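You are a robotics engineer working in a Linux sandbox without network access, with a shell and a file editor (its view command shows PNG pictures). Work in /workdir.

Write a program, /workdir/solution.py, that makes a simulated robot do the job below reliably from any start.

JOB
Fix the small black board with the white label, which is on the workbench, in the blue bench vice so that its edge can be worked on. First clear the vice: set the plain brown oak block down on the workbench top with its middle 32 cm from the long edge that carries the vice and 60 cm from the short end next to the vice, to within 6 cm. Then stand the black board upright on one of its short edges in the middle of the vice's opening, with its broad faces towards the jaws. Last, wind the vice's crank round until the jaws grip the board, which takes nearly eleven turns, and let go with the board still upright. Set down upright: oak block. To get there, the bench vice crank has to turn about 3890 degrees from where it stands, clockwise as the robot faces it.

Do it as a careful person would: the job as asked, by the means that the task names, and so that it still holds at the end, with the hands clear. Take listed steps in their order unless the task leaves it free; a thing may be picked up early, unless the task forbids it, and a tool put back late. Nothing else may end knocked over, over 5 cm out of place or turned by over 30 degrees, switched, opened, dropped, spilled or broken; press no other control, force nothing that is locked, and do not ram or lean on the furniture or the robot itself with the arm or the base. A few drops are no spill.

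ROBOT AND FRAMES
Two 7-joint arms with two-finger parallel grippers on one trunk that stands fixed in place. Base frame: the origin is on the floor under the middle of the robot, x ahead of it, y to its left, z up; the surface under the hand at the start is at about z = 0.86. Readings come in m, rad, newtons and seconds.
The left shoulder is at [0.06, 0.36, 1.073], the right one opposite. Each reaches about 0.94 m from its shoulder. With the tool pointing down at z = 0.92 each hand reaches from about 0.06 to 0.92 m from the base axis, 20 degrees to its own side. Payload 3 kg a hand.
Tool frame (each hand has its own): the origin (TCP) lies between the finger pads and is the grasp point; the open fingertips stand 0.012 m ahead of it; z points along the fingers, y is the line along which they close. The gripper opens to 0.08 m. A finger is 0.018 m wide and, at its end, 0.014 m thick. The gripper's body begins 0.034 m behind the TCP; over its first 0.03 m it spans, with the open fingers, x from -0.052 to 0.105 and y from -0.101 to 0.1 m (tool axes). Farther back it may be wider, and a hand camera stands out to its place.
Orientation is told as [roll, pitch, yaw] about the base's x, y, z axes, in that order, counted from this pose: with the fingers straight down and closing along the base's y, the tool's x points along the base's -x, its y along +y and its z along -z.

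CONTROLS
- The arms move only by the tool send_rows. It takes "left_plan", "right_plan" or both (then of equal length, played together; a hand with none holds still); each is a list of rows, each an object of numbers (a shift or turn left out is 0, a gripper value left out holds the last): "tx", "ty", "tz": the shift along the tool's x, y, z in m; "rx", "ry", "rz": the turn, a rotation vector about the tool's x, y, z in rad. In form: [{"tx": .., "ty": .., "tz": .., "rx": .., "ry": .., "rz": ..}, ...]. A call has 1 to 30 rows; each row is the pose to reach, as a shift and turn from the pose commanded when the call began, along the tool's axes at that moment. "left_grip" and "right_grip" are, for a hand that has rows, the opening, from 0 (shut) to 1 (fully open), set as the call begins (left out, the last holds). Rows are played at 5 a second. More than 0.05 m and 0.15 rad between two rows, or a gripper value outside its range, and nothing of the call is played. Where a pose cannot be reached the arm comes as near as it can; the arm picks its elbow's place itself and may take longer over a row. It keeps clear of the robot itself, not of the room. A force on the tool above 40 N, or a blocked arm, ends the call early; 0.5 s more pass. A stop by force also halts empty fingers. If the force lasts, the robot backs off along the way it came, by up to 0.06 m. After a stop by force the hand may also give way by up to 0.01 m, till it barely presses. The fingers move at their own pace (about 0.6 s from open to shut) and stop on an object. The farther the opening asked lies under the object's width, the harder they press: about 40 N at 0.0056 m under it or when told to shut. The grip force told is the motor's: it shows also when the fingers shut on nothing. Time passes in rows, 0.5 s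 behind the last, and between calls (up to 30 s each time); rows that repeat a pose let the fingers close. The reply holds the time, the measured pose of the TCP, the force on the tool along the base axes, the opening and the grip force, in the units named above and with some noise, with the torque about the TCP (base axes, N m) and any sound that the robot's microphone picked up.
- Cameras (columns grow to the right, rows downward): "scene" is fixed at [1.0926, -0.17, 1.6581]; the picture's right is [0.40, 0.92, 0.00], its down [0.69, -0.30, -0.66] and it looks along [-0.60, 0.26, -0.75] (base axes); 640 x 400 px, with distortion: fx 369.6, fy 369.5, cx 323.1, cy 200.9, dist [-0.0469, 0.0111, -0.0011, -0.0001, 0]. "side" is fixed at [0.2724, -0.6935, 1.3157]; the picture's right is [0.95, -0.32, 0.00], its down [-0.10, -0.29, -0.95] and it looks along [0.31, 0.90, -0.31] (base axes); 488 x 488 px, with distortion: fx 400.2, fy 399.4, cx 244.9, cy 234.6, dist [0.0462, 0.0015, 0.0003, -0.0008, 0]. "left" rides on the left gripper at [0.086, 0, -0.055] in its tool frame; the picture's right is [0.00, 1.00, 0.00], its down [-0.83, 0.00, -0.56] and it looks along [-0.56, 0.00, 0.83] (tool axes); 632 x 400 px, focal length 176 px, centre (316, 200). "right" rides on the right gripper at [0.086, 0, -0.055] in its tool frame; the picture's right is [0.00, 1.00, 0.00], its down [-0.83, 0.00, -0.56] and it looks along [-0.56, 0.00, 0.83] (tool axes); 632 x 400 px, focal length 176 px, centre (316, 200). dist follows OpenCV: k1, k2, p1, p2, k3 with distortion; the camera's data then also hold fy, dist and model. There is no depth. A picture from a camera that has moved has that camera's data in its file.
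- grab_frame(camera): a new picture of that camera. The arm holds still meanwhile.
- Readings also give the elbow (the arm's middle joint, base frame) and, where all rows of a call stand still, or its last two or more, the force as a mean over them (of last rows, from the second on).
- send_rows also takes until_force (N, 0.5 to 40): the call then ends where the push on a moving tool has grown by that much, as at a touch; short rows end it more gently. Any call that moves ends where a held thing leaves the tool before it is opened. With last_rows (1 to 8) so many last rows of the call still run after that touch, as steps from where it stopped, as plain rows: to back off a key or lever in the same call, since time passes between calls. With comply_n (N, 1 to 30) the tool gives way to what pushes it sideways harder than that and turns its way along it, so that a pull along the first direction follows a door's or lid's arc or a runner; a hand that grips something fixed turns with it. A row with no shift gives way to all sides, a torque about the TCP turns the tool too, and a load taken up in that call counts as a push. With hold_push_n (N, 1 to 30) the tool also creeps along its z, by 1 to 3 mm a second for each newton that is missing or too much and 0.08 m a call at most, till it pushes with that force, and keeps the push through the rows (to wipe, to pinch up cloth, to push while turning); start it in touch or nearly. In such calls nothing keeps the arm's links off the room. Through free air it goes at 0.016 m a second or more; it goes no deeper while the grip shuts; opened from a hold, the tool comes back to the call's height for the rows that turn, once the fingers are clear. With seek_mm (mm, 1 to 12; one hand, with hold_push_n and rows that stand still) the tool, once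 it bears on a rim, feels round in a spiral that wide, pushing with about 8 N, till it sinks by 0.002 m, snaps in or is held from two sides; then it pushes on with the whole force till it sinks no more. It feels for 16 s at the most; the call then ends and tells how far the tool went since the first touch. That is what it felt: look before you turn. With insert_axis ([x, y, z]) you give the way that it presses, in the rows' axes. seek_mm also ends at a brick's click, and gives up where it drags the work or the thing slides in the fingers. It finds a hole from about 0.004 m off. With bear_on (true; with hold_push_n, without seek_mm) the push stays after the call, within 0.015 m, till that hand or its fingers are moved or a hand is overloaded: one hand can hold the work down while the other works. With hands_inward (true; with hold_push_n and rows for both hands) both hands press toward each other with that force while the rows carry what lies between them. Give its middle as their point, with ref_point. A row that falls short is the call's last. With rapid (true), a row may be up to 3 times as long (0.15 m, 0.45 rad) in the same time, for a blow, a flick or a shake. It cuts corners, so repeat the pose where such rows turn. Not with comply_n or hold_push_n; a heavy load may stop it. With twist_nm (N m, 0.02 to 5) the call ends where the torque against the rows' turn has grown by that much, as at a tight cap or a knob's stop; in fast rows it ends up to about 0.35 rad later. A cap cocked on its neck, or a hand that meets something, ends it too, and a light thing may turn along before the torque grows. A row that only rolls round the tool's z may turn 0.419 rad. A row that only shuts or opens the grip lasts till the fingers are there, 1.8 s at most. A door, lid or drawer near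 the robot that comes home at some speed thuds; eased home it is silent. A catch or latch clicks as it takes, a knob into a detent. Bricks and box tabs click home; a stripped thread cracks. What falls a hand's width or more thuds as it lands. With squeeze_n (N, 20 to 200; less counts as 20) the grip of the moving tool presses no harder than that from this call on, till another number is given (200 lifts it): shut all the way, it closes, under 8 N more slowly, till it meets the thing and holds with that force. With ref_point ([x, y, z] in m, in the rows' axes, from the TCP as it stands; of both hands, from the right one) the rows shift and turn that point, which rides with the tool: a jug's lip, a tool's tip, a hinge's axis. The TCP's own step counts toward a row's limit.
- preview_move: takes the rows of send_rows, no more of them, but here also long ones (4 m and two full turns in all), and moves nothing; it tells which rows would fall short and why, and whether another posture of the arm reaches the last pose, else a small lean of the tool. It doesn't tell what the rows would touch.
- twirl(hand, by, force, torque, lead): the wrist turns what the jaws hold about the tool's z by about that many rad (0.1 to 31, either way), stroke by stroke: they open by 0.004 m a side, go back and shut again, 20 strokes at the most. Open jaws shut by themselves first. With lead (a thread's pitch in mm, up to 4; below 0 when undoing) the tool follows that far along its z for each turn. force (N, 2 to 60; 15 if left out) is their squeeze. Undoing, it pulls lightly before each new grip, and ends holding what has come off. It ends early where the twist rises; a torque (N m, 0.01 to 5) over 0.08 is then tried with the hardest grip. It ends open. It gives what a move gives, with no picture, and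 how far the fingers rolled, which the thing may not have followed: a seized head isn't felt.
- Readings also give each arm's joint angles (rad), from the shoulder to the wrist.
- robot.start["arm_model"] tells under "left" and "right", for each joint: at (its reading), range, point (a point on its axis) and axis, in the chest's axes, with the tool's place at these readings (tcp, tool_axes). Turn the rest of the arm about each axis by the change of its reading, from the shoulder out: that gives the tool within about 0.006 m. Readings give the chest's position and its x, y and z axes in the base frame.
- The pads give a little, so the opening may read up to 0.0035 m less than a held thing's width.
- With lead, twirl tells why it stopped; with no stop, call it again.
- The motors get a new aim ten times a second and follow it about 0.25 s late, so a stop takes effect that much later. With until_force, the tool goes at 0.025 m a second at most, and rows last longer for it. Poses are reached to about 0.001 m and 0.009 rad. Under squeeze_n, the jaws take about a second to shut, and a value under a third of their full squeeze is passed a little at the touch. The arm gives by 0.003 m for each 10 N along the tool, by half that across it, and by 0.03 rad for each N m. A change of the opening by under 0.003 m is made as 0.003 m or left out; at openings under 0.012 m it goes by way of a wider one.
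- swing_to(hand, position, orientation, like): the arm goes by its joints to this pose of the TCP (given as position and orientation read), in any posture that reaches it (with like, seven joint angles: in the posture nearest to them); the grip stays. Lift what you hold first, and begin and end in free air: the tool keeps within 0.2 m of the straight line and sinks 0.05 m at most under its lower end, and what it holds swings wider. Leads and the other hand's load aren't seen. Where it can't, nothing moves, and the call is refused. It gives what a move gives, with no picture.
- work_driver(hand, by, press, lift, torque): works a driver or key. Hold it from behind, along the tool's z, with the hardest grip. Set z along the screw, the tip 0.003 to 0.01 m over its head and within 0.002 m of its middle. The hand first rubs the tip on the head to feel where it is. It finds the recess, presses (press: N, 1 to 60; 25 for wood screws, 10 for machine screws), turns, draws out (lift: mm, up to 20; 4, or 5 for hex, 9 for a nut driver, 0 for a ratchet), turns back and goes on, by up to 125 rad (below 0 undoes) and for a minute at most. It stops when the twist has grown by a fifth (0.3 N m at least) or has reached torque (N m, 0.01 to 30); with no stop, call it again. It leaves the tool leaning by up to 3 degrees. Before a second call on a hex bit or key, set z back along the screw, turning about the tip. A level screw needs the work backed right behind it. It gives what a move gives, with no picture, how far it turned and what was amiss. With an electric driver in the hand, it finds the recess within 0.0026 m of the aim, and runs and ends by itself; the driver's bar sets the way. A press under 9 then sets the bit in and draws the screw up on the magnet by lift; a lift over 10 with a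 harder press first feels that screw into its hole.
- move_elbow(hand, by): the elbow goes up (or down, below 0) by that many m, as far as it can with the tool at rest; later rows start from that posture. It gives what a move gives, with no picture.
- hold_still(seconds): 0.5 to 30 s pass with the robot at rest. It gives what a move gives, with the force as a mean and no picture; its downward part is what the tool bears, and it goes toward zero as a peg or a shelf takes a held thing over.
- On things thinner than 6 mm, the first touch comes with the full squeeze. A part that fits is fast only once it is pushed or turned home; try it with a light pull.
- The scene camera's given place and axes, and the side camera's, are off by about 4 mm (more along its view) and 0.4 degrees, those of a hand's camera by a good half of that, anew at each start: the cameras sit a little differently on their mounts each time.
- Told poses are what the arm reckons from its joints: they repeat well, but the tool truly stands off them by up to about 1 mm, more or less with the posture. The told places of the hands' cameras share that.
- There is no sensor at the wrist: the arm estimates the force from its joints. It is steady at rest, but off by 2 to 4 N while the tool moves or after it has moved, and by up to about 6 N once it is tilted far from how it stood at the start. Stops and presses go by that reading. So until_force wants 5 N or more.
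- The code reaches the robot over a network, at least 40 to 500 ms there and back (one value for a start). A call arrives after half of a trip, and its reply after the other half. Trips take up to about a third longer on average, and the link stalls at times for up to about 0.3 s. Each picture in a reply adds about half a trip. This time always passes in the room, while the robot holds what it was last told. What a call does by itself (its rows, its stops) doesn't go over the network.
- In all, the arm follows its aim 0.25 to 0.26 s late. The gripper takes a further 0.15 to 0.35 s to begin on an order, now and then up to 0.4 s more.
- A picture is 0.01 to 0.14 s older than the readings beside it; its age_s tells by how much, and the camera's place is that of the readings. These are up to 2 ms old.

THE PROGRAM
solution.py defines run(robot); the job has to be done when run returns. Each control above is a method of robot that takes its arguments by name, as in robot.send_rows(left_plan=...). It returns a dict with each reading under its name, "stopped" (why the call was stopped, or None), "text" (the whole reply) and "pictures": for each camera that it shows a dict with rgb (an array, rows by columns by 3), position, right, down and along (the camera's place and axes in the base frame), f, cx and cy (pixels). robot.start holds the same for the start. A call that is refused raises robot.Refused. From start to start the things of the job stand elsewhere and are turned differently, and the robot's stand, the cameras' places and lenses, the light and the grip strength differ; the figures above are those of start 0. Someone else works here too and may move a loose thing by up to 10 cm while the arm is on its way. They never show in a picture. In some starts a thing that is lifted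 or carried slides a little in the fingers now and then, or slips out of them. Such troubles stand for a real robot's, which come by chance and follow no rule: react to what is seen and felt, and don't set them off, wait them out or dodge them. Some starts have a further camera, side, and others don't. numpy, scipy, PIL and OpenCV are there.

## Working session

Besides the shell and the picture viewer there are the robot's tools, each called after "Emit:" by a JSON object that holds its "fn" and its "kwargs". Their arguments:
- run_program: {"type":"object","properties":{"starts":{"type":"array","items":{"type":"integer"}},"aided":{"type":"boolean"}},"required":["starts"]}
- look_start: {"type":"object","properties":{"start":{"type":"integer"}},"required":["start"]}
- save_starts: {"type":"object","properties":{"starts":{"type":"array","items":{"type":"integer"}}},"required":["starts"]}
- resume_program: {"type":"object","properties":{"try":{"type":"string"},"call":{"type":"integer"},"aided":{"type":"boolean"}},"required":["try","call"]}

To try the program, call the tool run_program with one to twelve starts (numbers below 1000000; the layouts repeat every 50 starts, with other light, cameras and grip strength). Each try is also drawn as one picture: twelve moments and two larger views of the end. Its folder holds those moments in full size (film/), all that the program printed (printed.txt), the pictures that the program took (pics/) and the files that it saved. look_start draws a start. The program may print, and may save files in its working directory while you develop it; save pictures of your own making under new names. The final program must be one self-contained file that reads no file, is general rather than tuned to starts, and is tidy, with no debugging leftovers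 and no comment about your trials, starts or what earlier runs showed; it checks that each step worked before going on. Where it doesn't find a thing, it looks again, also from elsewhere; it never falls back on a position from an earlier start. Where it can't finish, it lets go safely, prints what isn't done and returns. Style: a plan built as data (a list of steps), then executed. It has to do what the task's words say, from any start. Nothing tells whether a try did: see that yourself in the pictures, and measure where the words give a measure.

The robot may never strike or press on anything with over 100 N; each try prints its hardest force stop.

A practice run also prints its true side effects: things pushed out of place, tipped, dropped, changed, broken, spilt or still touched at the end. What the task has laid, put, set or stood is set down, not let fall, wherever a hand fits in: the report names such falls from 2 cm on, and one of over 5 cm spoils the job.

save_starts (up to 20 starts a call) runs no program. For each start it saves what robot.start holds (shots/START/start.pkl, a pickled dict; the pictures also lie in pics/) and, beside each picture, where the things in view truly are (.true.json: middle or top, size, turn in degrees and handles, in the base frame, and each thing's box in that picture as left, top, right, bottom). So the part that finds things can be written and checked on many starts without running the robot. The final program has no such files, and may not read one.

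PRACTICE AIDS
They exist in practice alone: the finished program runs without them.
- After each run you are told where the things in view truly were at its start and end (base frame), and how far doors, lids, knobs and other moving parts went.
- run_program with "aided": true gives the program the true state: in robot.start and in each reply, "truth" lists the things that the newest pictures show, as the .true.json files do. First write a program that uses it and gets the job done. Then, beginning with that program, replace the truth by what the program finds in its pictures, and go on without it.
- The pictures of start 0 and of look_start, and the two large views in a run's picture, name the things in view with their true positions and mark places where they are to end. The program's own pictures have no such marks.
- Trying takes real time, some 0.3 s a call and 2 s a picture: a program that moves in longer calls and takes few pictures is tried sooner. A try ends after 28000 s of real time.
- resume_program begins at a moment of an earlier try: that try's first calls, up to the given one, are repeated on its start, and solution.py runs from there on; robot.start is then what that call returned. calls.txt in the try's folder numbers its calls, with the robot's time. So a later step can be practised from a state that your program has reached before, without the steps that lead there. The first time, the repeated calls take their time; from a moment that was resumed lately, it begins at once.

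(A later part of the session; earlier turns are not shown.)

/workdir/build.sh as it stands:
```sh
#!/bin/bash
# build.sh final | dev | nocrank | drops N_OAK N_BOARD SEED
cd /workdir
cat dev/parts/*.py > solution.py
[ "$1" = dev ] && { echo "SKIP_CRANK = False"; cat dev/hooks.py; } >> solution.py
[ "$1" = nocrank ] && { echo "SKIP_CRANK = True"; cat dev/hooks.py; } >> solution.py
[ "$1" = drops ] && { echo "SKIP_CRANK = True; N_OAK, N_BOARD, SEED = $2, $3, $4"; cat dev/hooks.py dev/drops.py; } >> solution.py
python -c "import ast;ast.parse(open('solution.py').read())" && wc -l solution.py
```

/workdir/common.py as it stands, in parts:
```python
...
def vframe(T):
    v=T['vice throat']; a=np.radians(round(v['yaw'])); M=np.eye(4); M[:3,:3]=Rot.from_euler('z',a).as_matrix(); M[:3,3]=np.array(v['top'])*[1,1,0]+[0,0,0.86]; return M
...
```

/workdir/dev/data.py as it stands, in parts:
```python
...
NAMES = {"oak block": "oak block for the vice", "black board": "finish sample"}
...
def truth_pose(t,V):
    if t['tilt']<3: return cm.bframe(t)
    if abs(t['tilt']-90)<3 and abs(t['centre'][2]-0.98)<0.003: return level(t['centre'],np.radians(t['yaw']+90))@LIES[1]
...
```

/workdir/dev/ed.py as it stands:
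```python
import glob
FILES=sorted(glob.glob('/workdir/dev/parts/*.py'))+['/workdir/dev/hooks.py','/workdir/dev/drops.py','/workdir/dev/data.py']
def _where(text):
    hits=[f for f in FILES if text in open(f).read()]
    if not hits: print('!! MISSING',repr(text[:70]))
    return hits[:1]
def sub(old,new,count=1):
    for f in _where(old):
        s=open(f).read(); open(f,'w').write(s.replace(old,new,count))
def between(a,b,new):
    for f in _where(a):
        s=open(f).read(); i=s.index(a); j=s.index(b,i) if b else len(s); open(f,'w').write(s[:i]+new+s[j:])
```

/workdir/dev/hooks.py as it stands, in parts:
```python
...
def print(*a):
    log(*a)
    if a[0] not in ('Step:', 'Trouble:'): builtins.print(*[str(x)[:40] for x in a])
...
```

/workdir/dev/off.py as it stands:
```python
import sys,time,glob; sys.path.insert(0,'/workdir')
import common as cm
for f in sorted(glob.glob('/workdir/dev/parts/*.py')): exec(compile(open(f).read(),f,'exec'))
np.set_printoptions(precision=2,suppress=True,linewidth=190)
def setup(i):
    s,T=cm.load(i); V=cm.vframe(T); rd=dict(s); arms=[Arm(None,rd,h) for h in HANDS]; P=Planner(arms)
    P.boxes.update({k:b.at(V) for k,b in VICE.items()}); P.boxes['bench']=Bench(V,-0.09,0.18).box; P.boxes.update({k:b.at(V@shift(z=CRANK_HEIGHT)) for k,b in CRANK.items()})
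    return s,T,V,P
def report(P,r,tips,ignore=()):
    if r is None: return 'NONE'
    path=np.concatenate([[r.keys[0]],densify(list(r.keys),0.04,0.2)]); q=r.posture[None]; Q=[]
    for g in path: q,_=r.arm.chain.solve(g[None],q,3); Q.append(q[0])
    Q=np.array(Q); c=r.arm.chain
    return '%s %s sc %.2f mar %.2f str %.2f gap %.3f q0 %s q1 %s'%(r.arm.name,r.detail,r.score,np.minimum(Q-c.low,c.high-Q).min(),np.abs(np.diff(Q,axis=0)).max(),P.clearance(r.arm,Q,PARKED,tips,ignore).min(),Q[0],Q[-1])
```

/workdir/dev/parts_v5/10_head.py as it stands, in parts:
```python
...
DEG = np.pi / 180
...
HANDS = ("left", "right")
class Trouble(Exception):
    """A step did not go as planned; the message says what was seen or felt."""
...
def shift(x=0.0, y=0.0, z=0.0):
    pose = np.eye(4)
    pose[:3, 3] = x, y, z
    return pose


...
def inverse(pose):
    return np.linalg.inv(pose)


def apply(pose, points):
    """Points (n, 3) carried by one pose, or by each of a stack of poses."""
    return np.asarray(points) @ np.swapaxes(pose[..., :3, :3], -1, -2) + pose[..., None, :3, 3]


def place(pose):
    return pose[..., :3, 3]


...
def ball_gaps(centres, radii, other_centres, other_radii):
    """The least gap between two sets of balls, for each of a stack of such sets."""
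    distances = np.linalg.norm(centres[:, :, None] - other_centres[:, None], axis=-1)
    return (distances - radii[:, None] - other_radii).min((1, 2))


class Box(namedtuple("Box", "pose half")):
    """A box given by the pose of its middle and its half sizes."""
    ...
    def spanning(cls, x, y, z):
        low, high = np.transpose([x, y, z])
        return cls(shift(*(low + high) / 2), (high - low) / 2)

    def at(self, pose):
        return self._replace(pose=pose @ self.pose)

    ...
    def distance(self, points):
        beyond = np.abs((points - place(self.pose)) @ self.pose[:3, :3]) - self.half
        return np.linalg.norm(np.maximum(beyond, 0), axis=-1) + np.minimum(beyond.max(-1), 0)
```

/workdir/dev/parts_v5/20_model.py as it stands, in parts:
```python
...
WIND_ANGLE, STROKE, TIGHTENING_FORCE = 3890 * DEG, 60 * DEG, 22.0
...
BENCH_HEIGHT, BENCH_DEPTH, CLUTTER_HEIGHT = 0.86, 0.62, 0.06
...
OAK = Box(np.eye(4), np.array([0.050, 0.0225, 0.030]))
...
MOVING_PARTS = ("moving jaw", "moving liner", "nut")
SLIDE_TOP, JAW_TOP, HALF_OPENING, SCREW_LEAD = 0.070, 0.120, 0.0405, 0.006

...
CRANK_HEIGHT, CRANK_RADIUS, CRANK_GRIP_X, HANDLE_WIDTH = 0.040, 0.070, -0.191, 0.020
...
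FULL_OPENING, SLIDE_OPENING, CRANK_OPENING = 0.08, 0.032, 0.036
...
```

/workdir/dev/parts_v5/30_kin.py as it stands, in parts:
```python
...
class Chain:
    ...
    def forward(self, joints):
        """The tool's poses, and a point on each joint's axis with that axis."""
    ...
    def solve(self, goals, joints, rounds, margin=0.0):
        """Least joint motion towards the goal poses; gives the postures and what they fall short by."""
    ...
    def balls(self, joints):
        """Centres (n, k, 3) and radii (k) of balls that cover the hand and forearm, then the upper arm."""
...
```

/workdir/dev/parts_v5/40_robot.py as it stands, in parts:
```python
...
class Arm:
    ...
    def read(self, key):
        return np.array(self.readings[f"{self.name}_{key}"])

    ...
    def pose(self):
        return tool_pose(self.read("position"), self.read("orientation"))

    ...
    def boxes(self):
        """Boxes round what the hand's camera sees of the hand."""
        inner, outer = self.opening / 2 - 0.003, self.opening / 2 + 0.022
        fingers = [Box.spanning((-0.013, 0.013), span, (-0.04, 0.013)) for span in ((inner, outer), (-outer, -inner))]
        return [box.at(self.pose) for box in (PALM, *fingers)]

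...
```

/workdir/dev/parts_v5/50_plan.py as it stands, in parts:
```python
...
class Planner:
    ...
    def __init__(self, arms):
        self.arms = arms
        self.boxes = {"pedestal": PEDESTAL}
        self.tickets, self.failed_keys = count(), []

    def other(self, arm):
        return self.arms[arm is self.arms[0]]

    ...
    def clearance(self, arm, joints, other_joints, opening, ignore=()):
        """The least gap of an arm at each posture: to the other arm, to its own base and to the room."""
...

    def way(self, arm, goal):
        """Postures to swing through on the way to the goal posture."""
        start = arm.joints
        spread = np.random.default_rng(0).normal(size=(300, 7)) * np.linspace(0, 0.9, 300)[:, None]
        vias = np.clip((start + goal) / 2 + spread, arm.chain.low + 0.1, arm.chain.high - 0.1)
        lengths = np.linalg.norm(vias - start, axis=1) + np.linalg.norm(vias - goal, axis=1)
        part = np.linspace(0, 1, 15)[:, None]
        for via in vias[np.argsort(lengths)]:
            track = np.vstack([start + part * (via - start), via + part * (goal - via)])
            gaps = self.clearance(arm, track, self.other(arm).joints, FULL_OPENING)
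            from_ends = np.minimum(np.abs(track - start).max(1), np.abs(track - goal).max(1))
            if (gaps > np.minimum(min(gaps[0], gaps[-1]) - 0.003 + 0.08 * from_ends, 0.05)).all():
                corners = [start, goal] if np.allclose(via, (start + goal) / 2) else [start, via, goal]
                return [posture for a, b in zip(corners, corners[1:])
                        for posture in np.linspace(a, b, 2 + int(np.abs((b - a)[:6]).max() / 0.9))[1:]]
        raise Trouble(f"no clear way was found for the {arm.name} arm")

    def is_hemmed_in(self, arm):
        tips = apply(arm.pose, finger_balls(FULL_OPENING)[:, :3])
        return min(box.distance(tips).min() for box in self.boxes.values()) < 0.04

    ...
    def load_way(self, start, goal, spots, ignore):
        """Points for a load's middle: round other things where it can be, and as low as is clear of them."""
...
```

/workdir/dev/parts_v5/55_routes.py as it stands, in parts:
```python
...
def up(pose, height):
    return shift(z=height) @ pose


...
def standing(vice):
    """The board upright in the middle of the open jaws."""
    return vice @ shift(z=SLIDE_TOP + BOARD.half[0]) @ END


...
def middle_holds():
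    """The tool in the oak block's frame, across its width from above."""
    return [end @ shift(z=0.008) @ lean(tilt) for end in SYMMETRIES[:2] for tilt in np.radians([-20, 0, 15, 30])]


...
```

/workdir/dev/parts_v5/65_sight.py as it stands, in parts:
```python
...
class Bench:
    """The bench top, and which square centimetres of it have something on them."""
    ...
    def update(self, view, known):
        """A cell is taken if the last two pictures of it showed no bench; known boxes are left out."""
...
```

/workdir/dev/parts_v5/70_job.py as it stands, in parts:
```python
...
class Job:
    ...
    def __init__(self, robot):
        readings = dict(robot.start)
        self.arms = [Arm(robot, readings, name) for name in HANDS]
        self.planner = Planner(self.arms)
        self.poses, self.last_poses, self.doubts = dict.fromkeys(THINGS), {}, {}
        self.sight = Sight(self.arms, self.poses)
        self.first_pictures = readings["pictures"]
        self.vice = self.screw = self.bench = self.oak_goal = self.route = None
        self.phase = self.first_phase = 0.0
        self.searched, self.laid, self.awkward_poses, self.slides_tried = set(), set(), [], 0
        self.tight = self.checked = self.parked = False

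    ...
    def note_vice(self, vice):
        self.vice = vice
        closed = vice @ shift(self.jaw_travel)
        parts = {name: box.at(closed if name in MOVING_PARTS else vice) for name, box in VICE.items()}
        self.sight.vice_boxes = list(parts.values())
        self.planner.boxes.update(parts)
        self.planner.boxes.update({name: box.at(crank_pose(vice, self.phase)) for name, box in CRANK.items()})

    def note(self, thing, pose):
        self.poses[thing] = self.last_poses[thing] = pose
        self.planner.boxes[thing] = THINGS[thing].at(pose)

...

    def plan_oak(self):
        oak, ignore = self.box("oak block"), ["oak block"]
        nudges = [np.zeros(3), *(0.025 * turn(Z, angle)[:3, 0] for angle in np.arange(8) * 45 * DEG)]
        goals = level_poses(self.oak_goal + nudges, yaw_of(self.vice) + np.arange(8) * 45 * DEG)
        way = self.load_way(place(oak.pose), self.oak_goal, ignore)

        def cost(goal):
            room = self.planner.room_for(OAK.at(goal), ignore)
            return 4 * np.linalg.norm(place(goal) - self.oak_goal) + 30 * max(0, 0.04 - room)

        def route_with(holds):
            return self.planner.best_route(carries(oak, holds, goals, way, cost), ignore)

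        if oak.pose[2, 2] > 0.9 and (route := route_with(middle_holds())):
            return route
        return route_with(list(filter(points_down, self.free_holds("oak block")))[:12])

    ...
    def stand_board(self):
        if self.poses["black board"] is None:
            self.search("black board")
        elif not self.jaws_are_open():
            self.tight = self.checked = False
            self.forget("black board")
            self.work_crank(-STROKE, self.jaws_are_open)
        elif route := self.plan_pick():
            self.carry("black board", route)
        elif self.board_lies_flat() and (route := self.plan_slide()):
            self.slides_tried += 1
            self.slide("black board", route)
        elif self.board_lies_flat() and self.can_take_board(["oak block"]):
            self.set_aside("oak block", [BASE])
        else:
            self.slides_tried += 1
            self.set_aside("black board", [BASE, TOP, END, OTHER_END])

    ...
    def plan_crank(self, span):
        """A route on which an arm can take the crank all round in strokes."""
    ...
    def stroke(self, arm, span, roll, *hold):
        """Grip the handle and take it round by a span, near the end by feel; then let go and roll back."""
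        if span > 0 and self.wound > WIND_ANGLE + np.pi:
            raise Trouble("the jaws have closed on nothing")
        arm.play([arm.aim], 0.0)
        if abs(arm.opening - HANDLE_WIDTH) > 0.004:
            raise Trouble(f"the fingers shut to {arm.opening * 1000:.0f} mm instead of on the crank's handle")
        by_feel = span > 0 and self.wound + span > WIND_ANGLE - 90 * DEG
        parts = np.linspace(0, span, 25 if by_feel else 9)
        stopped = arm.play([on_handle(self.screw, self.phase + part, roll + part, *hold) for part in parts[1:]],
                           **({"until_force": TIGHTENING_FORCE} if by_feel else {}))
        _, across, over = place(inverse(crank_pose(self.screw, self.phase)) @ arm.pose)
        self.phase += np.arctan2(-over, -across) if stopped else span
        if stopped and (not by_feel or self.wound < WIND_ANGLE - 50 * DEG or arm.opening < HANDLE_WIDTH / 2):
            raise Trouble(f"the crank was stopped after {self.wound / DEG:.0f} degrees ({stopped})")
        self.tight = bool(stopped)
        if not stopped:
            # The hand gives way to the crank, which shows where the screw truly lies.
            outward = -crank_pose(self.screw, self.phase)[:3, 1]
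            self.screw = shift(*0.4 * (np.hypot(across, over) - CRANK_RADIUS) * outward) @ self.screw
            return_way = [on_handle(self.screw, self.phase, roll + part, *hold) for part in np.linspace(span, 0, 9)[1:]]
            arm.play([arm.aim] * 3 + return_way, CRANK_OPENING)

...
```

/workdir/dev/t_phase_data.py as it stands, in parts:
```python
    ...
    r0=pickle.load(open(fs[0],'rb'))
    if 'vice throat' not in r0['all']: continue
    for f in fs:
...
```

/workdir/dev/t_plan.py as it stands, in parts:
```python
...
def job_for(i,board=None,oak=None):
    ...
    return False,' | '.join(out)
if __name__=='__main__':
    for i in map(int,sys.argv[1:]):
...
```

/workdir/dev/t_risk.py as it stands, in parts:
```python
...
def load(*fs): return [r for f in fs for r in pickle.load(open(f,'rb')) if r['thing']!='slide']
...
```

```bash
cd /workdir; cat > /tmp/e.py <<'E'
import sys; sys.path.insert(0,'dev')
from ed import *
sub('''        way = self.load_way(place(oak.pose), self.oak_goal, ignore)

        def cost(goal):
            room''','''        upright = oak.pose[2, 2] > 0.9
        on_jaws = upright and oak.pose[2, 3] > BENCH_HEIGHT + JAW_TOP + OAK.half[2] - 0.003
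        way = self.way_off_jaws(oak.pose) if on_jaws else self.load_way(place(oak.pose), self.oak_goal, ignore)

        def cost(goal):
            room''')
sub('''        if oak.pose[2, 2] > 0.9 and (route := route_with(middle_holds())):''','''        if upright and (route := route_with(middle_holds())):''')
sub('''    def plan_oak(self):
''','''    def way_off_jaws(self, oak):
        """Low along the jaws and past their end, so that the block cannot tumble towards the bench's edge."""
        ahead, aside, height = place(inverse(self.vice) @ up(oak, 0.015))
        points = apply(self.vice, [(ahead, aside, height), (ahead, self.bench.inward * PAST_JAWS, height)])
        return np.vstack([points, self.load_way(points[-1], self.oak_goal, ["oak block"])[1:]])

    def plan_oak(self):
''')
sub('''SLIDE_TOP, JAW_TOP, HALF_OPENING, SCREW_LEAD = 0.070, 0.120, 0.0405, 0.006''','''SLIDE_TOP, JAW_TOP, PAST_JAWS, HALF_OPENING, SCREW_LEAD = 0.070, 0.120, 0.14, 0.0405, 0.006''')
E
python /tmp/e.py; ./build.sh final; cat dev/data.py | head -50; cat > /tmp/s.py <<'E'
import sys; sys.path.insert(0,'/workdir/dev')
from t_plan import *
import pickle
np.set_printoptions(precision=2,suppress=True,linewidth=150)
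g=pickle.load(open('runs/018_start118/g_14_right_view.pkl','rb'))
j,V=job_for(18,board=standing(np.eye(4)),oak=shift(0.226,-0.423,0.03))
j.arms[0].readings.update({k:v for k,v in g.items() if k not in('pictures','arm_model')})
for attempt in range(3):
    r=j.plan_crank(STROKE); print(r.arm.name,r.score,r.detail,'\nfrom',r.arm.joints,place(r.arm.pose),'\nto  ',r.posture,place(r.keys[0]))
    try:
        w=j.planner.way(r.arm,r.posture); P=r.arm.chain.forward(np.array(w))[0]
        for q,p in zip(w,P): print('    ',q,place(p))
    except Trouble as t: print(t)
    j.planner.failed_keys.append(r.keys[1])
print(r.arm.chain.low,r.arm.chain.high)
E
python /tmp/s.py
```

```text
1670 solution.py
import sys; sys.path.insert(0,'/workdir/dev')
from off import *
import pickle
S0=cm.load(0)[0]
def armof(r,h): return Arm(None,{**S0,**r},h)
def hand_pics(starts=range(40),runs=('008',)):
    """(tag, cam name, readings, picture, truth dict)"""
    for i in starts:
        s,T=cm.load(i)
        for h in HANDS: yield f's{i}{h[0]}',h,s,s['pictures'][h],T
    for run in runs:
        for f in sorted(glob.glob(f'/workdir/runs/{run}*/g_*.pkl')):
            r=pickle.load(open(f,'rb'))
            if len(r['pictures'])==1 and (h:=list(r['pictures'])[0]) in HANDS:
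                yield f.split('/')[-2].replace('_start','_')+'/'+f.split('/')[-1][2:-4],h,r,r['pictures'][h],r['all']
def bench_tint(v,V):
    t,seen=v.read(v.tints,apply(V,grid(np.arange(-0.07,0.5,0.02),np.arange(-0.8,0.16,0.02),[0])))
    return np.median(t[seen],0)
def draw(im,v,boxes,col=(0,0,255),k=1,o=(0,0)):
    for b in boxes:
        c=b.corners()
        for i in range(8):
            for j in (1,2,4):
                if not i&j:
                    P=apply(inverse(v.camera),np.linspace(c[i],c[i|j],6))
                    if (P[:,2]>0.01).all(): cv2.polylines(im,[((v.pixels(P)-o)*k*16-8).astype(np.int32)],False,col,1,cv2.LINE_AA,4)
    return im
def sight_for(r):
    rd={**S0,**r}; return Sight([Arm(None,rd,h) for h in HANDS],dict.fromkeys(THINGS))
def know(S,V):
    S.bench_points=apply(V,grid(np.arange(-0.07,0.5,0.02),np.arange(-0.8,0.16,0.02),[0])); S.fixed=[b.at(V) for b in VICE.values()]
def err(V,P):
    E=inverse(V)@P; return np.array([*1000*place(E),np.degrees(yaw_of(E))])
NAMES = {"oak block": "oak block for the vice", "black board": "finish sample"}
def know(S,V):
    S.vice_boxes=[b.at(V) for b in VICE.values()]; B=Bench(V,-0.09,0.18); S.bench_points=B.cells.reshape(-1,3); S.bench=B; return B
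def load_view(run,k,closed=None):
    f=glob.glob(f'/workdir/runs/{run}/g_{k:02d}_*.pkl')[0]; r=pickle.load(open(f,'rb')); T=r['all']; V=cm.vframe(T); S=sight_for(r); know(S,V)
    c=(T.get('bench vice crank',{}).get('now') or 0)/360*0.006 if closed is None else closed
    S.vice_boxes=[b.at(V@shift(c) if n in MOVING_PARTS else V) for n,b in VICE.items()]
    h,p=list(r['pictures'].items())[0]; return S,S.admit(h,p),p,T,V
def crop(v,im,point,w=110,h=80,k=3):
    c=v.pixels(apply(inverse(v.camera),[point]))[0]; o=np.clip((c-(w/2,h/2)).astype(int),0,(im.shape[1]-w,im.shape[0]-h))
    return cv2.resize(np.ascontiguousarray(im[o[1]:o[1]+h,o[0]:o[0]+w]),None,fx=k,fy=k,interpolation=cv2.INTER_CUBIC),o
def gam(p): return np.clip((cm.bgr(p)/255.)**0.7*255,0,255).astype(np.uint8)
def heat(m): return cv2.cvtColor((np.clip(m,0,1)*255).astype(np.uint8),cv2.COLOR_GRAY2BGR)
def truth_pose(t,V):
    if t['tilt']<3: return cm.bframe(t)
    if abs(t['tilt']-90)<3 and abs(t['centre'][2]-0.98)<0.003: return level(t['centre'],np.radians(t['yaw']+90))@LIES[1]
def replay(run):
right -0.07763959522831813 (np.float64(0.7853981633974483), np.float64(1.3089969389957472), 3.141592653589793) 
from [ 0.13  0.64  0.03  1.13  0.05  1.32 -0.9 ] [ 0.8  -0.24  1.08] 
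to   [ 1.47  0.39 -0.14  2.3  -1.85  1.18  0.37] [0.34 0.14 0.91]
     [ 0.46 -0.11  0.19  1.41 -0.53  1.11 -0.74] [ 0.57 -0.06  1.51]
     [ 0.79 -0.87  0.35  1.68 -1.12  0.9  -0.58] [ 0.11 -0.12  1.76]
     [ 1.12 -1.63  0.51  1.96 -1.71  0.7  -0.42] [-0.27 -0.43  1.68]
     [ 1.23 -0.96  0.29  2.07 -1.75  0.86 -0.16] [ 0.06 -0.07  1.67]
     [ 1.35 -0.28  0.08  2.18 -1.8   1.02  0.11] [0.26 0.18 1.32]
     [ 1.47  0.39 -0.14  2.3  -1.85  1.18  0.37] [0.34 0.14 0.91]
right -0.08206235466908264 (np.float64(0.7853981633974483), np.float64(1.3089969389957472), 0) 
from [ 0.13  0.64  0.03  1.13  0.05  1.32 -0.9 ] [ 0.8  -0.24  1.08] 
to   [ 1.53  0.39 -0.21  2.29 -1.84  1.16 -2.77] [0.34 0.14 0.91]
no clear way was found for the right arm
right -0.17220444829315293 (np.float64(0.5235987755982988), np.float64(1.0471975511965976), 3.141592653589793) 
from [ 0.13  0.64  0.03  1.13  0.05  1.32 -0.9 ] [ 0.8  -0.24  1.08] 
to   [ 1.26  0.24 -0.05  2.33 -1.86  0.85 -0.02] [0.35 0.13 0.93]
     [ 0.59 -0.18  0.15  1.98 -0.74  1.37 -0.32] [ 0.52 -0.1   1.23]
     [ 0.93  0.03  0.05  2.16 -1.3   1.11 -0.17] [0.5  0.03 1.1 ]
     [ 1.26  0.24 -0.05  2.33 -1.86  0.85 -0.02] [0.35 0.13 0.93]
[-2.86 -1.73 -2.86  0.55 -2.86  0.   -3.65] [2.86 1.73 2.86 3.04 2.86 3.12 2.08]
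```

```bash
cd /workdir; cat > dev/t_way.py <<'E'
import sys; sys.path.insert(0,'/workdir/dev')
from t_plan import *
import pickle,os
np.set_printoptions(precision=2,suppress=True,linewidth=150)
def cases():
    if os.path.exists('/tmp/cases.pkl'): return pickle.load(open('/tmp/cases.pkl','rb'))
    out=[]
    for run in sorted(glob.glob('/workdir/runs/01[5-8]_*')):
        prev=None
        for f in sorted(glob.glob(run+'/g_*.pkl')):
            g=pickle.load(open(f,'rb')); g.pop('pictures'); tag=f.split('/')[-1][5:-4]
            if prev and tag.split('_',1)[-1] in('view','confirm','work_crank'):
                h=tag.split('_')[0]; o=HANDS[h=='left']; J=lambda r,h:np.array(r[h+'_joint angles']); T=g['all']
                if 'vice throat' in T:
                    if np.abs(J(prev,o)-J(g,o)).max()>0.2: out.append((f[14:-4],o,J(prev,o),J(g,o),J(prev,h),T))
                    out.append((f[14:-4],h,J(prev,h),J(g,h),J(g,o),T))
            prev=g
    pickle.dump(out,open('/tmp/cases.pkl','wb')); return out
def setup(j,c):
    name,h,a,b,o,T=c; V=cm.vframe(T); j.phase=np.radians(T.get('bench vice crank',{}).get('now') or 0); j.note_vice(V); j.planner.boxes['bench']=Bench(V,-0.09,0.18).box
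    j.planner.boxes['drawer']=Box.spanning((-0.05,0.17),(-0.625,-0.535),(0,0.05)).at(V); j.planner.boxes['mallet']=Box.spanning((0.40,0.48),(-0.42,-0.10),(0,0.058)).at(V)
    for k,n in NAMES.items():
        j.planner.boxes.pop(k,None)
        if n in T: P=truth_pose(T[n],V); j.note(k,shift(*T[n]['centre']) if P is None else P)
    arm=j.arms[h=='right']; arm.readings[h+'_joint angles']=a; arm.readings[HANDS[h=='left']+'_joint angles']=o
    return arm,a,b
def test(way=None,verbose=True):
    j,V=job_for(18); R=[]; t0=time.time()
    for c in cases():
        arm,a,b=setup(j,c)
        try: w=np.array([a,*(way(j.planner,arm,b) if way else j.planner.way(arm,b))])
        except Trouble: R.append((np.nan,)*4); verbose and print('FAIL',c[0],c[1]); continue
        d=np.concatenate([np.linspace(p,q,6) for p,q in zip(w,w[1:])]); P=place(arm.chain.forward(d)[0])
        extra=np.linalg.norm(np.diff(w,axis=0),axis=1).sum()-np.linalg.norm(a-b)
        R.append((extra,P[:,0].min(),P[:,2].max(),np.abs(P[:,1]).max()))
        if verbose and (extra>0.8 or P[:,0].min()<0.05): print(c[0],c[1],np.array(R[-1]))
    R=np.array(R); print(len(R),'fails',np.isnan(R[:,0]).sum(),'detours',(R[:,0]>1e-6).sum(),'extra mean %.3f max %.2f'%(np.nanmean(R[:,0]),np.nanmax(R[:,0])),'min x %.2f max z %.2f max y %.2f'%(np.nanmin(R[:,1]),np.nanmax(R[:,2]),np.nanmax(R[:,3])),'%.0fs'%(time.time()-t0))
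if __name__=='__main__': test()
E
OMP_NUM_THREADS=1 python dev/t_way.py | tail -30
```

```text
016_start38/g_20_right_work_crank right [2.45 0.13 1.32 0.22]
016_start39/g_11_right_work_crank right [1.57 0.35 1.13 0.29]
016_start64/g_09_right_work_crank right [1.8  0.34 1.11 0.1 ]
016_start64/g_10_right_view right [0.87 0.47 1.17 0.22]
017_start102/g_11_right_work_crank right [2.35 0.11 1.22 0.22]
017_start104/g_13_right_work_crank right [2.41 0.12 1.25 0.22]
017_start106/g_11_right_work_crank right [1.54 0.35 1.12 0.29]
017_start111/g_18_right_work_crank right [2.39 0.11 1.25 0.22]
017_start116/g_13_right_work_crank right [1.54 0.35 1.12 0.29]
017_start67/g_13_right_view right [0.87 0.47 1.17 0.22]
017_start73/g_11_left_view right [0.83 0.28 1.19 0.78]
018_start102/g_50_right_work_crank right [1.66 0.26 1.22 0.24]
018_start111/g_18_right_work_crank right [1.68 0.26 1.22 0.24]
018_start119/g_30_right_work_crank right [1.67 0.26 1.22 0.24]
653 fails 0 detours 139 extra mean 0.061 max 2.45 min x 0.11 max z 1.40 max y 0.80 41s
```

```bash
cd /workdir; cat > /tmp/w.py <<'E'
import sys; sys.path.insert(0,'/workdir/dev')
from t_way import *
def make(ts=(0.15,0.85),smax=0.6,n=400):
    def way(self,arm,goal):
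        start=arm.joints; rng=np.random.default_rng(0)
        part=rng.uniform(*ts,(n,1)); part[0]=0.5
        spread=rng.normal(size=(n,7))*np.linspace(0,smax,n)[:,None]
        vias=np.clip(start+part*(goal-start)+spread,arm.chain.low+0.1,arm.chain.high-0.1)
        lengths=np.linalg.norm(vias-start,axis=1)+np.linalg.norm(vias-goal,axis=1)
        part=np.linspace(0,1,15)[:,None]
        for via in vias[np.argsort(lengths)]:
            track=np.vstack([start+part*(via-start),via+part*(goal-via)])
            gaps=self.clearance(arm,track,self.other(arm).joints,FULL_OPENING)
            from_ends=np.minimum(np.abs(track-start).max(1),np.abs(track-goal).max(1))
            if (gaps>np.minimum(min(gaps[0],gaps[-1])-0.003+0.08*from_ends,0.05)).all(): return [via,goal]
        raise Trouble('x')
    return way
if __name__=='__main__':
    j,V=job_for(18)
    for c in cases():
        if c[0] in('016_start38/g_20_right_work_crank','018_start102/g_50_right_work_crank','016_start39/g_11_right_work_crank') and c[1]=='right':
            arm,a,b=setup(j,c); t=np.linspace(a,b,15); print(a,b); print(np.round(1000*j.planner.clearance(arm,t,c[4],0.08)))
            cen,rad=arm.chain.balls(t)
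            for n,box in j.planner.boxes.items():
                g=(box.distance(cen[:,:-5])-rad[:-5]).min(1)
                if g.min()<0.05: print('  ',n,np.round(1000*g))
            print('   self',np.round(1000*ball_gaps(cen[:,:-10],rad[:-10],cen[:,-5:],rad[-5:])))
E
OMP_NUM_THREADS=1 python /tmp/w.py
```

```text
[ 1.07  0.45 -0.13  1.55 -0.86  0.83  1.46] [ 1.44  0.37 -0.11  2.31 -1.87  1.19  0.36]
[ 72.  56.  58.  54.  33.  45.  22.  23.  18.   1. -12.  -7.   7.  24.  39.]
   crank handle [164. 138. 115.  94.  79.  68.  64.  38.  18.  15.  19.  28.  40.  52.  65.]
   self [341. 334. 326. 319. 311. 303. 295. 286. 274. 261. 249. 237. 225. 213. 201.]
[ 1.14  0.6  -0.16  1.35 -0.96  0.89  1.56] [ 1.2   0.33  0.04  2.23 -1.99  0.9   0.28]
[68. 55. 51. 59. 51. 33. 42. 39. 27. 11. 12.  1.  3. 21. 41.]
   crank handle [147. 128. 111.  95.  85.  79.  78.  53.  27.  11.  14.  28.  39.  54.  68.]
   self [359. 352. 346. 339. 331. 324. 316. 308. 299. 289. 276. 264. 252. 240. 228.]
[ 0.13  0.63  0.04  1.16  0.05  1.31 -0.9 ] [ 1.43  0.38 -0.09  2.3  -1.85  1.2   0.36]
[146. 121. 102.  90.  97. 117.  96.  69.  46.  45.  27.   5. -10.  27.  41.]
   moving jaw [407. 353. 301. 248. 198. 154. 116.  77.  46.  45.  33.  38.  87. 145. 206.]
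   moving liner [405. 350. 299. 245. 196. 153. 115.  76.  54.  48.  38.  62. 114. 173. 234.]
   end plate [478. 423. 370. 316. 263. 218. 174. 134. 100.  72.  55.  44.  67. 104. 155.]
   crank bar [467. 412. 359. 308. 257. 206. 159. 118.  84.  63.  27.  16.  48.  87. 132.]
   crank handle [472. 417. 364. 313. 262. 210. 163. 121.  84.  60.  30.   5. -10.  27.  67.]
   self [385. 378. 371. 362. 353. 343. 332. 321. 309. 296. 281. 261. 241. 221. 203.]
```

```bash
cd /workdir; cat > /tmp/w2.py <<'E'
import sys; sys.path.insert(0,'/tmp')
from w import *
for kw in [dict(ts=(0,1),smax=0.6,n=600),dict(ts=(0.1,0.9),smax=0.5,n=400),dict(ts=(0,1),smax=0.4,n=400),dict(ts=(0,1),smax=0.8,n=800)][int(sys.argv[1])::2]:
    print(kw); test(make(**kw),False)
E
export OMP_NUM_THREADS=1; python /tmp/w2.py 0 > /tmp/m1 & python /tmp/w2.py 1 > /tmp/m2; wait; cat /tmp/m1 /tmp/m2
```

```text
{'ts': (0, 1), 'smax': 0.6, 'n': 600}
653 fails 4 detours 135 extra mean 0.019 max 1.42 min x 0.07 max z 1.37 max y 0.79 64s
{'ts': (0, 1), 'smax': 0.4, 'n': 400}
653 fails 4 detours 135 extra mean 0.017 max 1.22 min x 0.22 max z 1.25 max y 0.80 59s
{'ts': (0.1, 0.9), 'smax': 0.5, 'n': 400}
653 fails 1 detours 138 extra mean 0.021 max 1.63 min x 0.27 max z 1.36 max y 0.80 59s
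{'ts': (0, 1), 'smax': 0.8, 'n': 800}
653 fails 0 detours 139 extra mean 0.030 max 2.19 min x 0.16 max z 1.25 max y 0.79 73s
```

```bash
cd /workdir; cat > /tmp/w3.py <<'E'
import sys; sys.path.insert(0,'/tmp')
from w import *
def make(reach=0.25,js=0.3,n=300,ts=(0,1)):
    def way(self,arm,goal):
        start,rng,sizes=arm.joints,np.random.default_rng(0),np.linspace(0,1,n)[:,None]
        part=rng.uniform(*ts,(n,1)); part[0]=0.5
        vias=start+part*(goal-start)+js*sizes*rng.normal(size=(n,7))
        tools=arm.chain.forward(vias)[0]; tools[:,:3,3]+=reach*sizes*rng.uniform((-1,-1,0),1,(n,3))
        vias[1:]=arm.chain.solve(tools,vias,4,0.1)[0][1:]
        lengths=np.linalg.norm(vias-start,axis=1)+np.linalg.norm(vias-goal,axis=1)
        part=np.linspace(0,1,15)[:,None]
        for via in vias[np.argsort(lengths)]:
            track=np.vstack([start+part*(via-start),via+part*(goal-via)])
            gaps=self.clearance(arm,track,self.other(arm).joints,FULL_OPENING)
            from_ends=np.minimum(np.abs(track-start).max(1),np.abs(track-goal).max(1))
            if (gaps>np.minimum(min(gaps[0],gaps[-1])-0.003+0.08*from_ends,0.05)).all(): return [via,goal]
        raise Trouble('x')
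    return way
for kw in [dict(),dict(reach=0.3,js=0.15,n=400),dict(reach=0.3,js=0.4,n=400,ts=(0.1,0.9)),dict(reach=0.2,js=0.2,n=400,ts=(0.1,0.95))][int(sys.argv[1])::2]:
    print(kw); test(make(**kw),True)
E
export OMP_NUM_THREADS=1; python /tmp/w3.py 0 > /tmp/m1 & python /tmp/w3.py 1 > /tmp/m2; wait; cat /tmp/m1 /tmp/m2
```

```text
{}
016_start37/g_11_right_view right [1.26 0.39 1.17 0.29]
FAIL 016_start59/g_12_right_view right
FAIL 016_start64/g_09_right_work_crank right
016_start64/g_10_right_view right [1.01 0.28 1.17 0.15]
017_start102/g_11_right_work_crank right [0.98 0.18 1.1  0.22]
017_start104/g_13_right_work_crank right [0.96 0.34 1.1  0.22]
017_start111/g_18_right_work_crank right [0.95 0.34 1.11 0.22]
FAIL 017_start113/g_10_right_view right
FAIL 017_start115/g_13_right_view right
017_start67/g_13_right_view right [1.01 0.28 1.17 0.15]
653 fails 4 detours 135 extra mean 0.024 max 1.26 min x 0.18 max z 1.25 max y 0.79 45s
{'reach': 0.3, 'js': 0.4, 'n': 400, 'ts': (0.1, 0.9)}
016_start64/g_09_right_work_crank right [3.77 0.49 1.6  0.48]
017_start106/g_11_right_work_crank right [0.95 0.28 1.11 0.27]
653 fails 0 detours 139 extra mean 0.026 max 3.77 min x 0.27 max z 1.60 max y 0.80 45s
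{'reach': 0.3, 'js': 0.15, 'n': 400}
FAIL 016_start37/g_11_right_view right
FAIL 016_start59/g_12_right_view right
FAIL 016_start64/g_09_right_work_crank right
FAIL 016_start67/g_11_right_work_crank right
017_start102/g_11_right_work_crank right [1.53 0.15 1.1  0.22]
FAIL 017_start113/g_10_right_view right
FAIL 017_start115/g_13_right_view right
653 fails 6 detours 133 extra mean 0.017 max 1.53 min x 0.15 max z 1.25 max y 0.80 60s
{'reach': 0.2, 'js': 0.2, 'n': 400, 'ts': (0.1, 0.95)}
FAIL 016_start37/g_11_right_view right
FAIL 016_start64/g_09_right_work_crank right
017_start102/g_11_right_work_crank right [1.88 0.19 1.13 0.22]
017_start104/g_13_right_work_crank right [1.83 0.18 1.14 0.22]
017_start111/g_18_right_work_crank right [1.83 0.18 1.14 0.22]
FAIL 017_start115/g_13_right_view right
653 fails 3 detours 136 extra mean 0.021 max 1.88 min x 0.18 max z 1.25 max y 0.80 63s
```

```bash
cd /workdir; cat > /tmp/w4.py <<'E'
import sys; sys.path.insert(0,'/tmp')
from w import *
def make(reach=0.25,js=0.3,n=300,ts=(0,1),same=False):
    def way(self,arm,goal):
        start,rng,sizes=arm.joints,np.random.default_rng(0),np.linspace(0.2,1,n)[:,None]
        cands=[np.array([start,goal])]
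        for k in (1,2):
            parts=np.sort(rng.uniform(*ts,(n,k)),1)[...,None]
            vias=(start+parts*(goal-start)+js*sizes[:,None]*rng.normal(size=(n,k,7))).reshape(-1,7)
            tools=arm.chain.forward(vias)[0]
            sh=rng.uniform((-1,-1,0),1,(n,1 if same else k,3))*reach*sizes[:,None]*np.ones((1,k,1))
            tools[:,:3,3]+=sh.reshape(-1,3)
            vias=arm.chain.solve(tools,vias,4,0.1)[0].reshape(n,k,7)
            cands+=[np.array([start,*v,goal]) for v in vias]
        cands.sort(key=lambda c:np.linalg.norm(np.diff(c,axis=0),axis=1).sum()+0.3*len(c))
        for c in cands:
            track=np.concatenate([np.linspace(a,b,30 if len(c)==2 else 15) for a,b in zip(c,c[1:])])
            gaps=self.clearance(arm,track,self.other(arm).joints,FULL_OPENING)
            from_ends=np.minimum(np.abs(track-start).max(1),np.abs(track-goal).max(1))
            if (gaps>np.minimum(min(gaps[0],gaps[-1])-0.003+0.08*from_ends,0.05)).all(): return list(c[1:])
        raise Trouble('x')
    return way
for kw in [dict(same=True,js=0.15),dict(js=0.15),dict(same=True,js=0.0),dict(same=True,js=0.3)][int(sys.argv[1])::2]:
    print(kw); test(make(**kw),True)
E
export OMP_NUM_THREADS=1; python /tmp/w4.py 0 > /tmp/m1 & python /tmp/w4.py 1 > /tmp/m2; wait; cat /tmp/m1 /tmp/m2
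```

```text
{'same': True, 'js': 0.15}
016_start64/g_09_right_work_crank right [2.96 0.35 1.11 0.26]
653 fails 0 detours 139 extra mean 0.024 max 2.96 min x 0.24 max z 1.25 max y 0.79 56s
{'same': True, 'js': 0.0}
FAIL 016_start37/g_11_right_view right
016_start59/g_12_right_view right [1.38 0.35 1.17 0.3 ]
016_start64/g_09_right_work_crank right [1.36 0.34 1.23 0.09]
017_start113/g_10_right_view right [1.38 0.35 1.17 0.29]
FAIL 017_start115/g_13_right_view right
653 fails 2 detours 137 extra mean 0.023 max 1.38 min x 0.25 max z 1.25 max y 0.79 72s
{'js': 0.15}
FAIL 016_start64/g_09_right_work_crank right
653 fails 1 detours 138 extra mean 0.020 max 0.66 min x 0.24 max z 1.25 max y 0.79 53s
{'same': True, 'js': 0.3}
016_start64/g_09_right_work_crank right [1.67 0.34 1.16 0.29]
017_start115/g_13_right_view right [0.9  0.41 1.17 0.26]
653 fails 0 detours 139 extra mean 0.025 max 1.67 min x 0.27 max z 1.29 max y 0.79 48s
```

```bash
cd /workdir; cat > /tmp/e.py <<'E'
import sys,re; sys.path.insert(0,'dev')
from ed import *
f='dev/parts/50_plan.py'; s=open(f).read()
a=s.index('    def way(self, arm, goal):'); b=s.index('    def is_hemmed_in')
s=s[:a]+'''    def swerves(self, arm, goal, stops, number=300):
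        """Random sets of postures to stop at on the way to a goal posture, with the tool moved aside and up."""
        sizes, parts = np.linspace(0.2, 1, number)[:, None], np.sort(self.random.uniform(size=(number, stops)))
        vias = arm.joints + parts.reshape(-1, 1) * (goal - arm.joints)
        vias += 0.3 * sizes.repeat(stops, 0) * self.random.normal(size=vias.shape)
        tools = arm.chain.forward(vias)[0]
        tools[:, :3, 3] += (0.25 * sizes * self.random.uniform((-1, -1, 0), 1, (number, 3))).repeat(stops, 0)
        return arm.chain.solve(tools, vias, 4, 0.1)[0].reshape(number, stops, 7)

    def way(self, arm, goal):
        """Postures to swing through on a short, clear way to the goal posture."""
        start = arm.joints
        ways = [[start, *vias, goal] for vias in ([], *self.swerves(arm, goal, 1), *self.swerves(arm, goal, 2))]
        for corners in sorted(ways, key=lambda way: (np.linalg.norm(np.diff(way, axis=0), axis=1) + 0.3).sum()):
            legs = list(zip(corners, corners[1:]))
            track = np.concatenate([np.linspace(a, b, 10 + 20 // len(legs)) for a, b in legs])
            gaps = self.clearance(arm, track, self.other(arm).joints, FULL_OPENING)
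            from_ends = np.minimum(np.abs(track - start).max(1), np.abs(track - goal).max(1))
            if (gaps > np.minimum(min(gaps[0], gaps[-1]) - 0.003 + 0.08 * from_ends, 0.05)).all():
                return [posture for a, b in legs
                        for posture in np.linspace(a, b, 2 + int(np.abs((b - a)[:6]).max() / 0.9))[1:]]
        raise Trouble(f"no clear way was found for the {arm.name} arm")

'''+s[b:]
s=s.replace("        self.tickets, self.failed_keys = count(), []","        self.tickets, self.failed_keys, self.random = count(), [], np.random.default_rng(0)")
open(f,'w').write(s)
E
python /tmp/e.py; ./build.sh final; export OMP_NUM_THREADS=1; python dev/t_way.py | tail -30 > /tmp/m1 & python /tmp/s.py; wait; cat /tmp/m1
```

```text
1676 solution.py
right -0.07763959522831813 (np.float64(0.7853981633974483), np.float64(1.3089969389957472), 3.141592653589793) 
from [ 0.13  0.64  0.03  1.13  0.05  1.32 -0.9 ] [ 0.8  -0.24  1.08] 
to   [ 1.47  0.39 -0.14  2.3  -1.85  1.18  0.37] [0.34 0.14 0.91]
     [ 0.75  0.4   0.04  1.75 -0.78  1.33 -0.33] [ 0.58 -0.02  1.01]
     [ 1.37  0.16  0.04  2.37 -1.61  1.34  0.24] [0.32 0.11 1.  ]
     [ 1.47  0.39 -0.14  2.3  -1.85  1.18  0.37] [0.34 0.14 0.91]
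right -0.08206235466908264 (np.float64(0.7853981633974483), np.float64(1.3089969389957472), 0) 
from [ 0.13  0.64  0.03  1.13  0.05  1.32 -0.9 ] [ 0.8  -0.24  1.08] 
to   [ 1.53  0.39 -0.21  2.29 -1.84  1.16 -2.77] [0.34 0.14 0.91]
     [ 0.82  0.35 -0.09  1.84 -0.77  1.3  -1.69] [ 0.58 -0.06  1.01]
     [ 1.52  0.06 -0.21  2.55 -1.59  1.28 -2.48] [0.34 0.03 0.97]
     [ 1.53  0.39 -0.21  2.29 -1.84  1.16 -2.77] [0.34 0.14 0.91]
right -0.17220444829315293 (np.float64(0.5235987755982988), np.float64(1.0471975511965976), 3.141592653589793) 
from [ 0.13  0.64  0.03  1.13  0.05  1.32 -0.9 ] [ 0.8  -0.24  1.08] 
to   [ 1.26  0.24 -0.05  2.33 -1.86  0.85 -0.02] [0.35 0.13 0.93]
     [ 0.62  0.38  0.01  1.71 -0.76  1.09 -0.54] [ 0.66 -0.05  1.04]
     [ 1.11  0.11 -0.01  2.29 -1.58  0.86 -0.17] [0.41 0.11 1.  ]
     [ 1.26  0.24 -0.05  2.33 -1.86  0.85 -0.02] [0.35 0.13 0.93]
[-2.86 -1.73 -2.86  0.55 -2.86  0.   -3.65] [2.86 1.73 2.86 3.04 2.86 3.12 2.08]
016_start59/g_12_right_view right [0.85 0.19 1.17 0.3 ]
653 fails 0 detours 139 extra mean 0.026 max 0.85 min x 0.19 max z 1.29 max y 0.79 61s
```

```bash
cd /workdir; cat > /tmp/e.py <<'E'
import sys,re; sys.path.insert(0,'dev')
from ed import *
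sub('''                           **({"until_force": TIGHTENING_FORCE} if by_feel else {}))''','''                           **({"until_force": self.tightening_force} if by_feel else {}))''')
sub('''        if stopped and (not by_feel or self.wound < WIND_ANGLE - 50 * DEG or arm.opening < HANDLE_WIDTH / 2):
''','''        if arm.opening < HANDLE_WIDTH / 2:
            self.tightening_force *= 0.85
            raise Trouble("the crank's handle slipped out of the fingers")
        if stopped and (not by_feel or self.wound < WIND_ANGLE - 50 * DEG):
''')
sub('''        self.phase = self.first_phase = 0.0
''','''        self.phase, self.first_phase, self.tightening_force = 0.0, 0.0, TIGHTENING_FORCE
''')
E
python /tmp/e.py; ./build.sh dev; grep -h "route work_crank" runs/01[6-8]*/log.txt | awk '{print $4,$7,$8,$9}' | sort | uniq -c
```

```text
1779 solution.py
      1 left [-0.52, 0.79, 0]
      2 left [-1.57, 0.79, 0]
      4 right [-2.09, 0.79, 0]
      1 right [-2.36, 1.57, 0]
      1 right [0.52, 1.05, 3.14]
      2 right [0.52, 1.57, 3.14]
      6 right [0.79, 1.05, 3.14]
      1 right [0.79, 1.31, 0]
     13 right [0.79, 1.31, 3.14]
      2 right [1.05, 1.57, 3.14]
```

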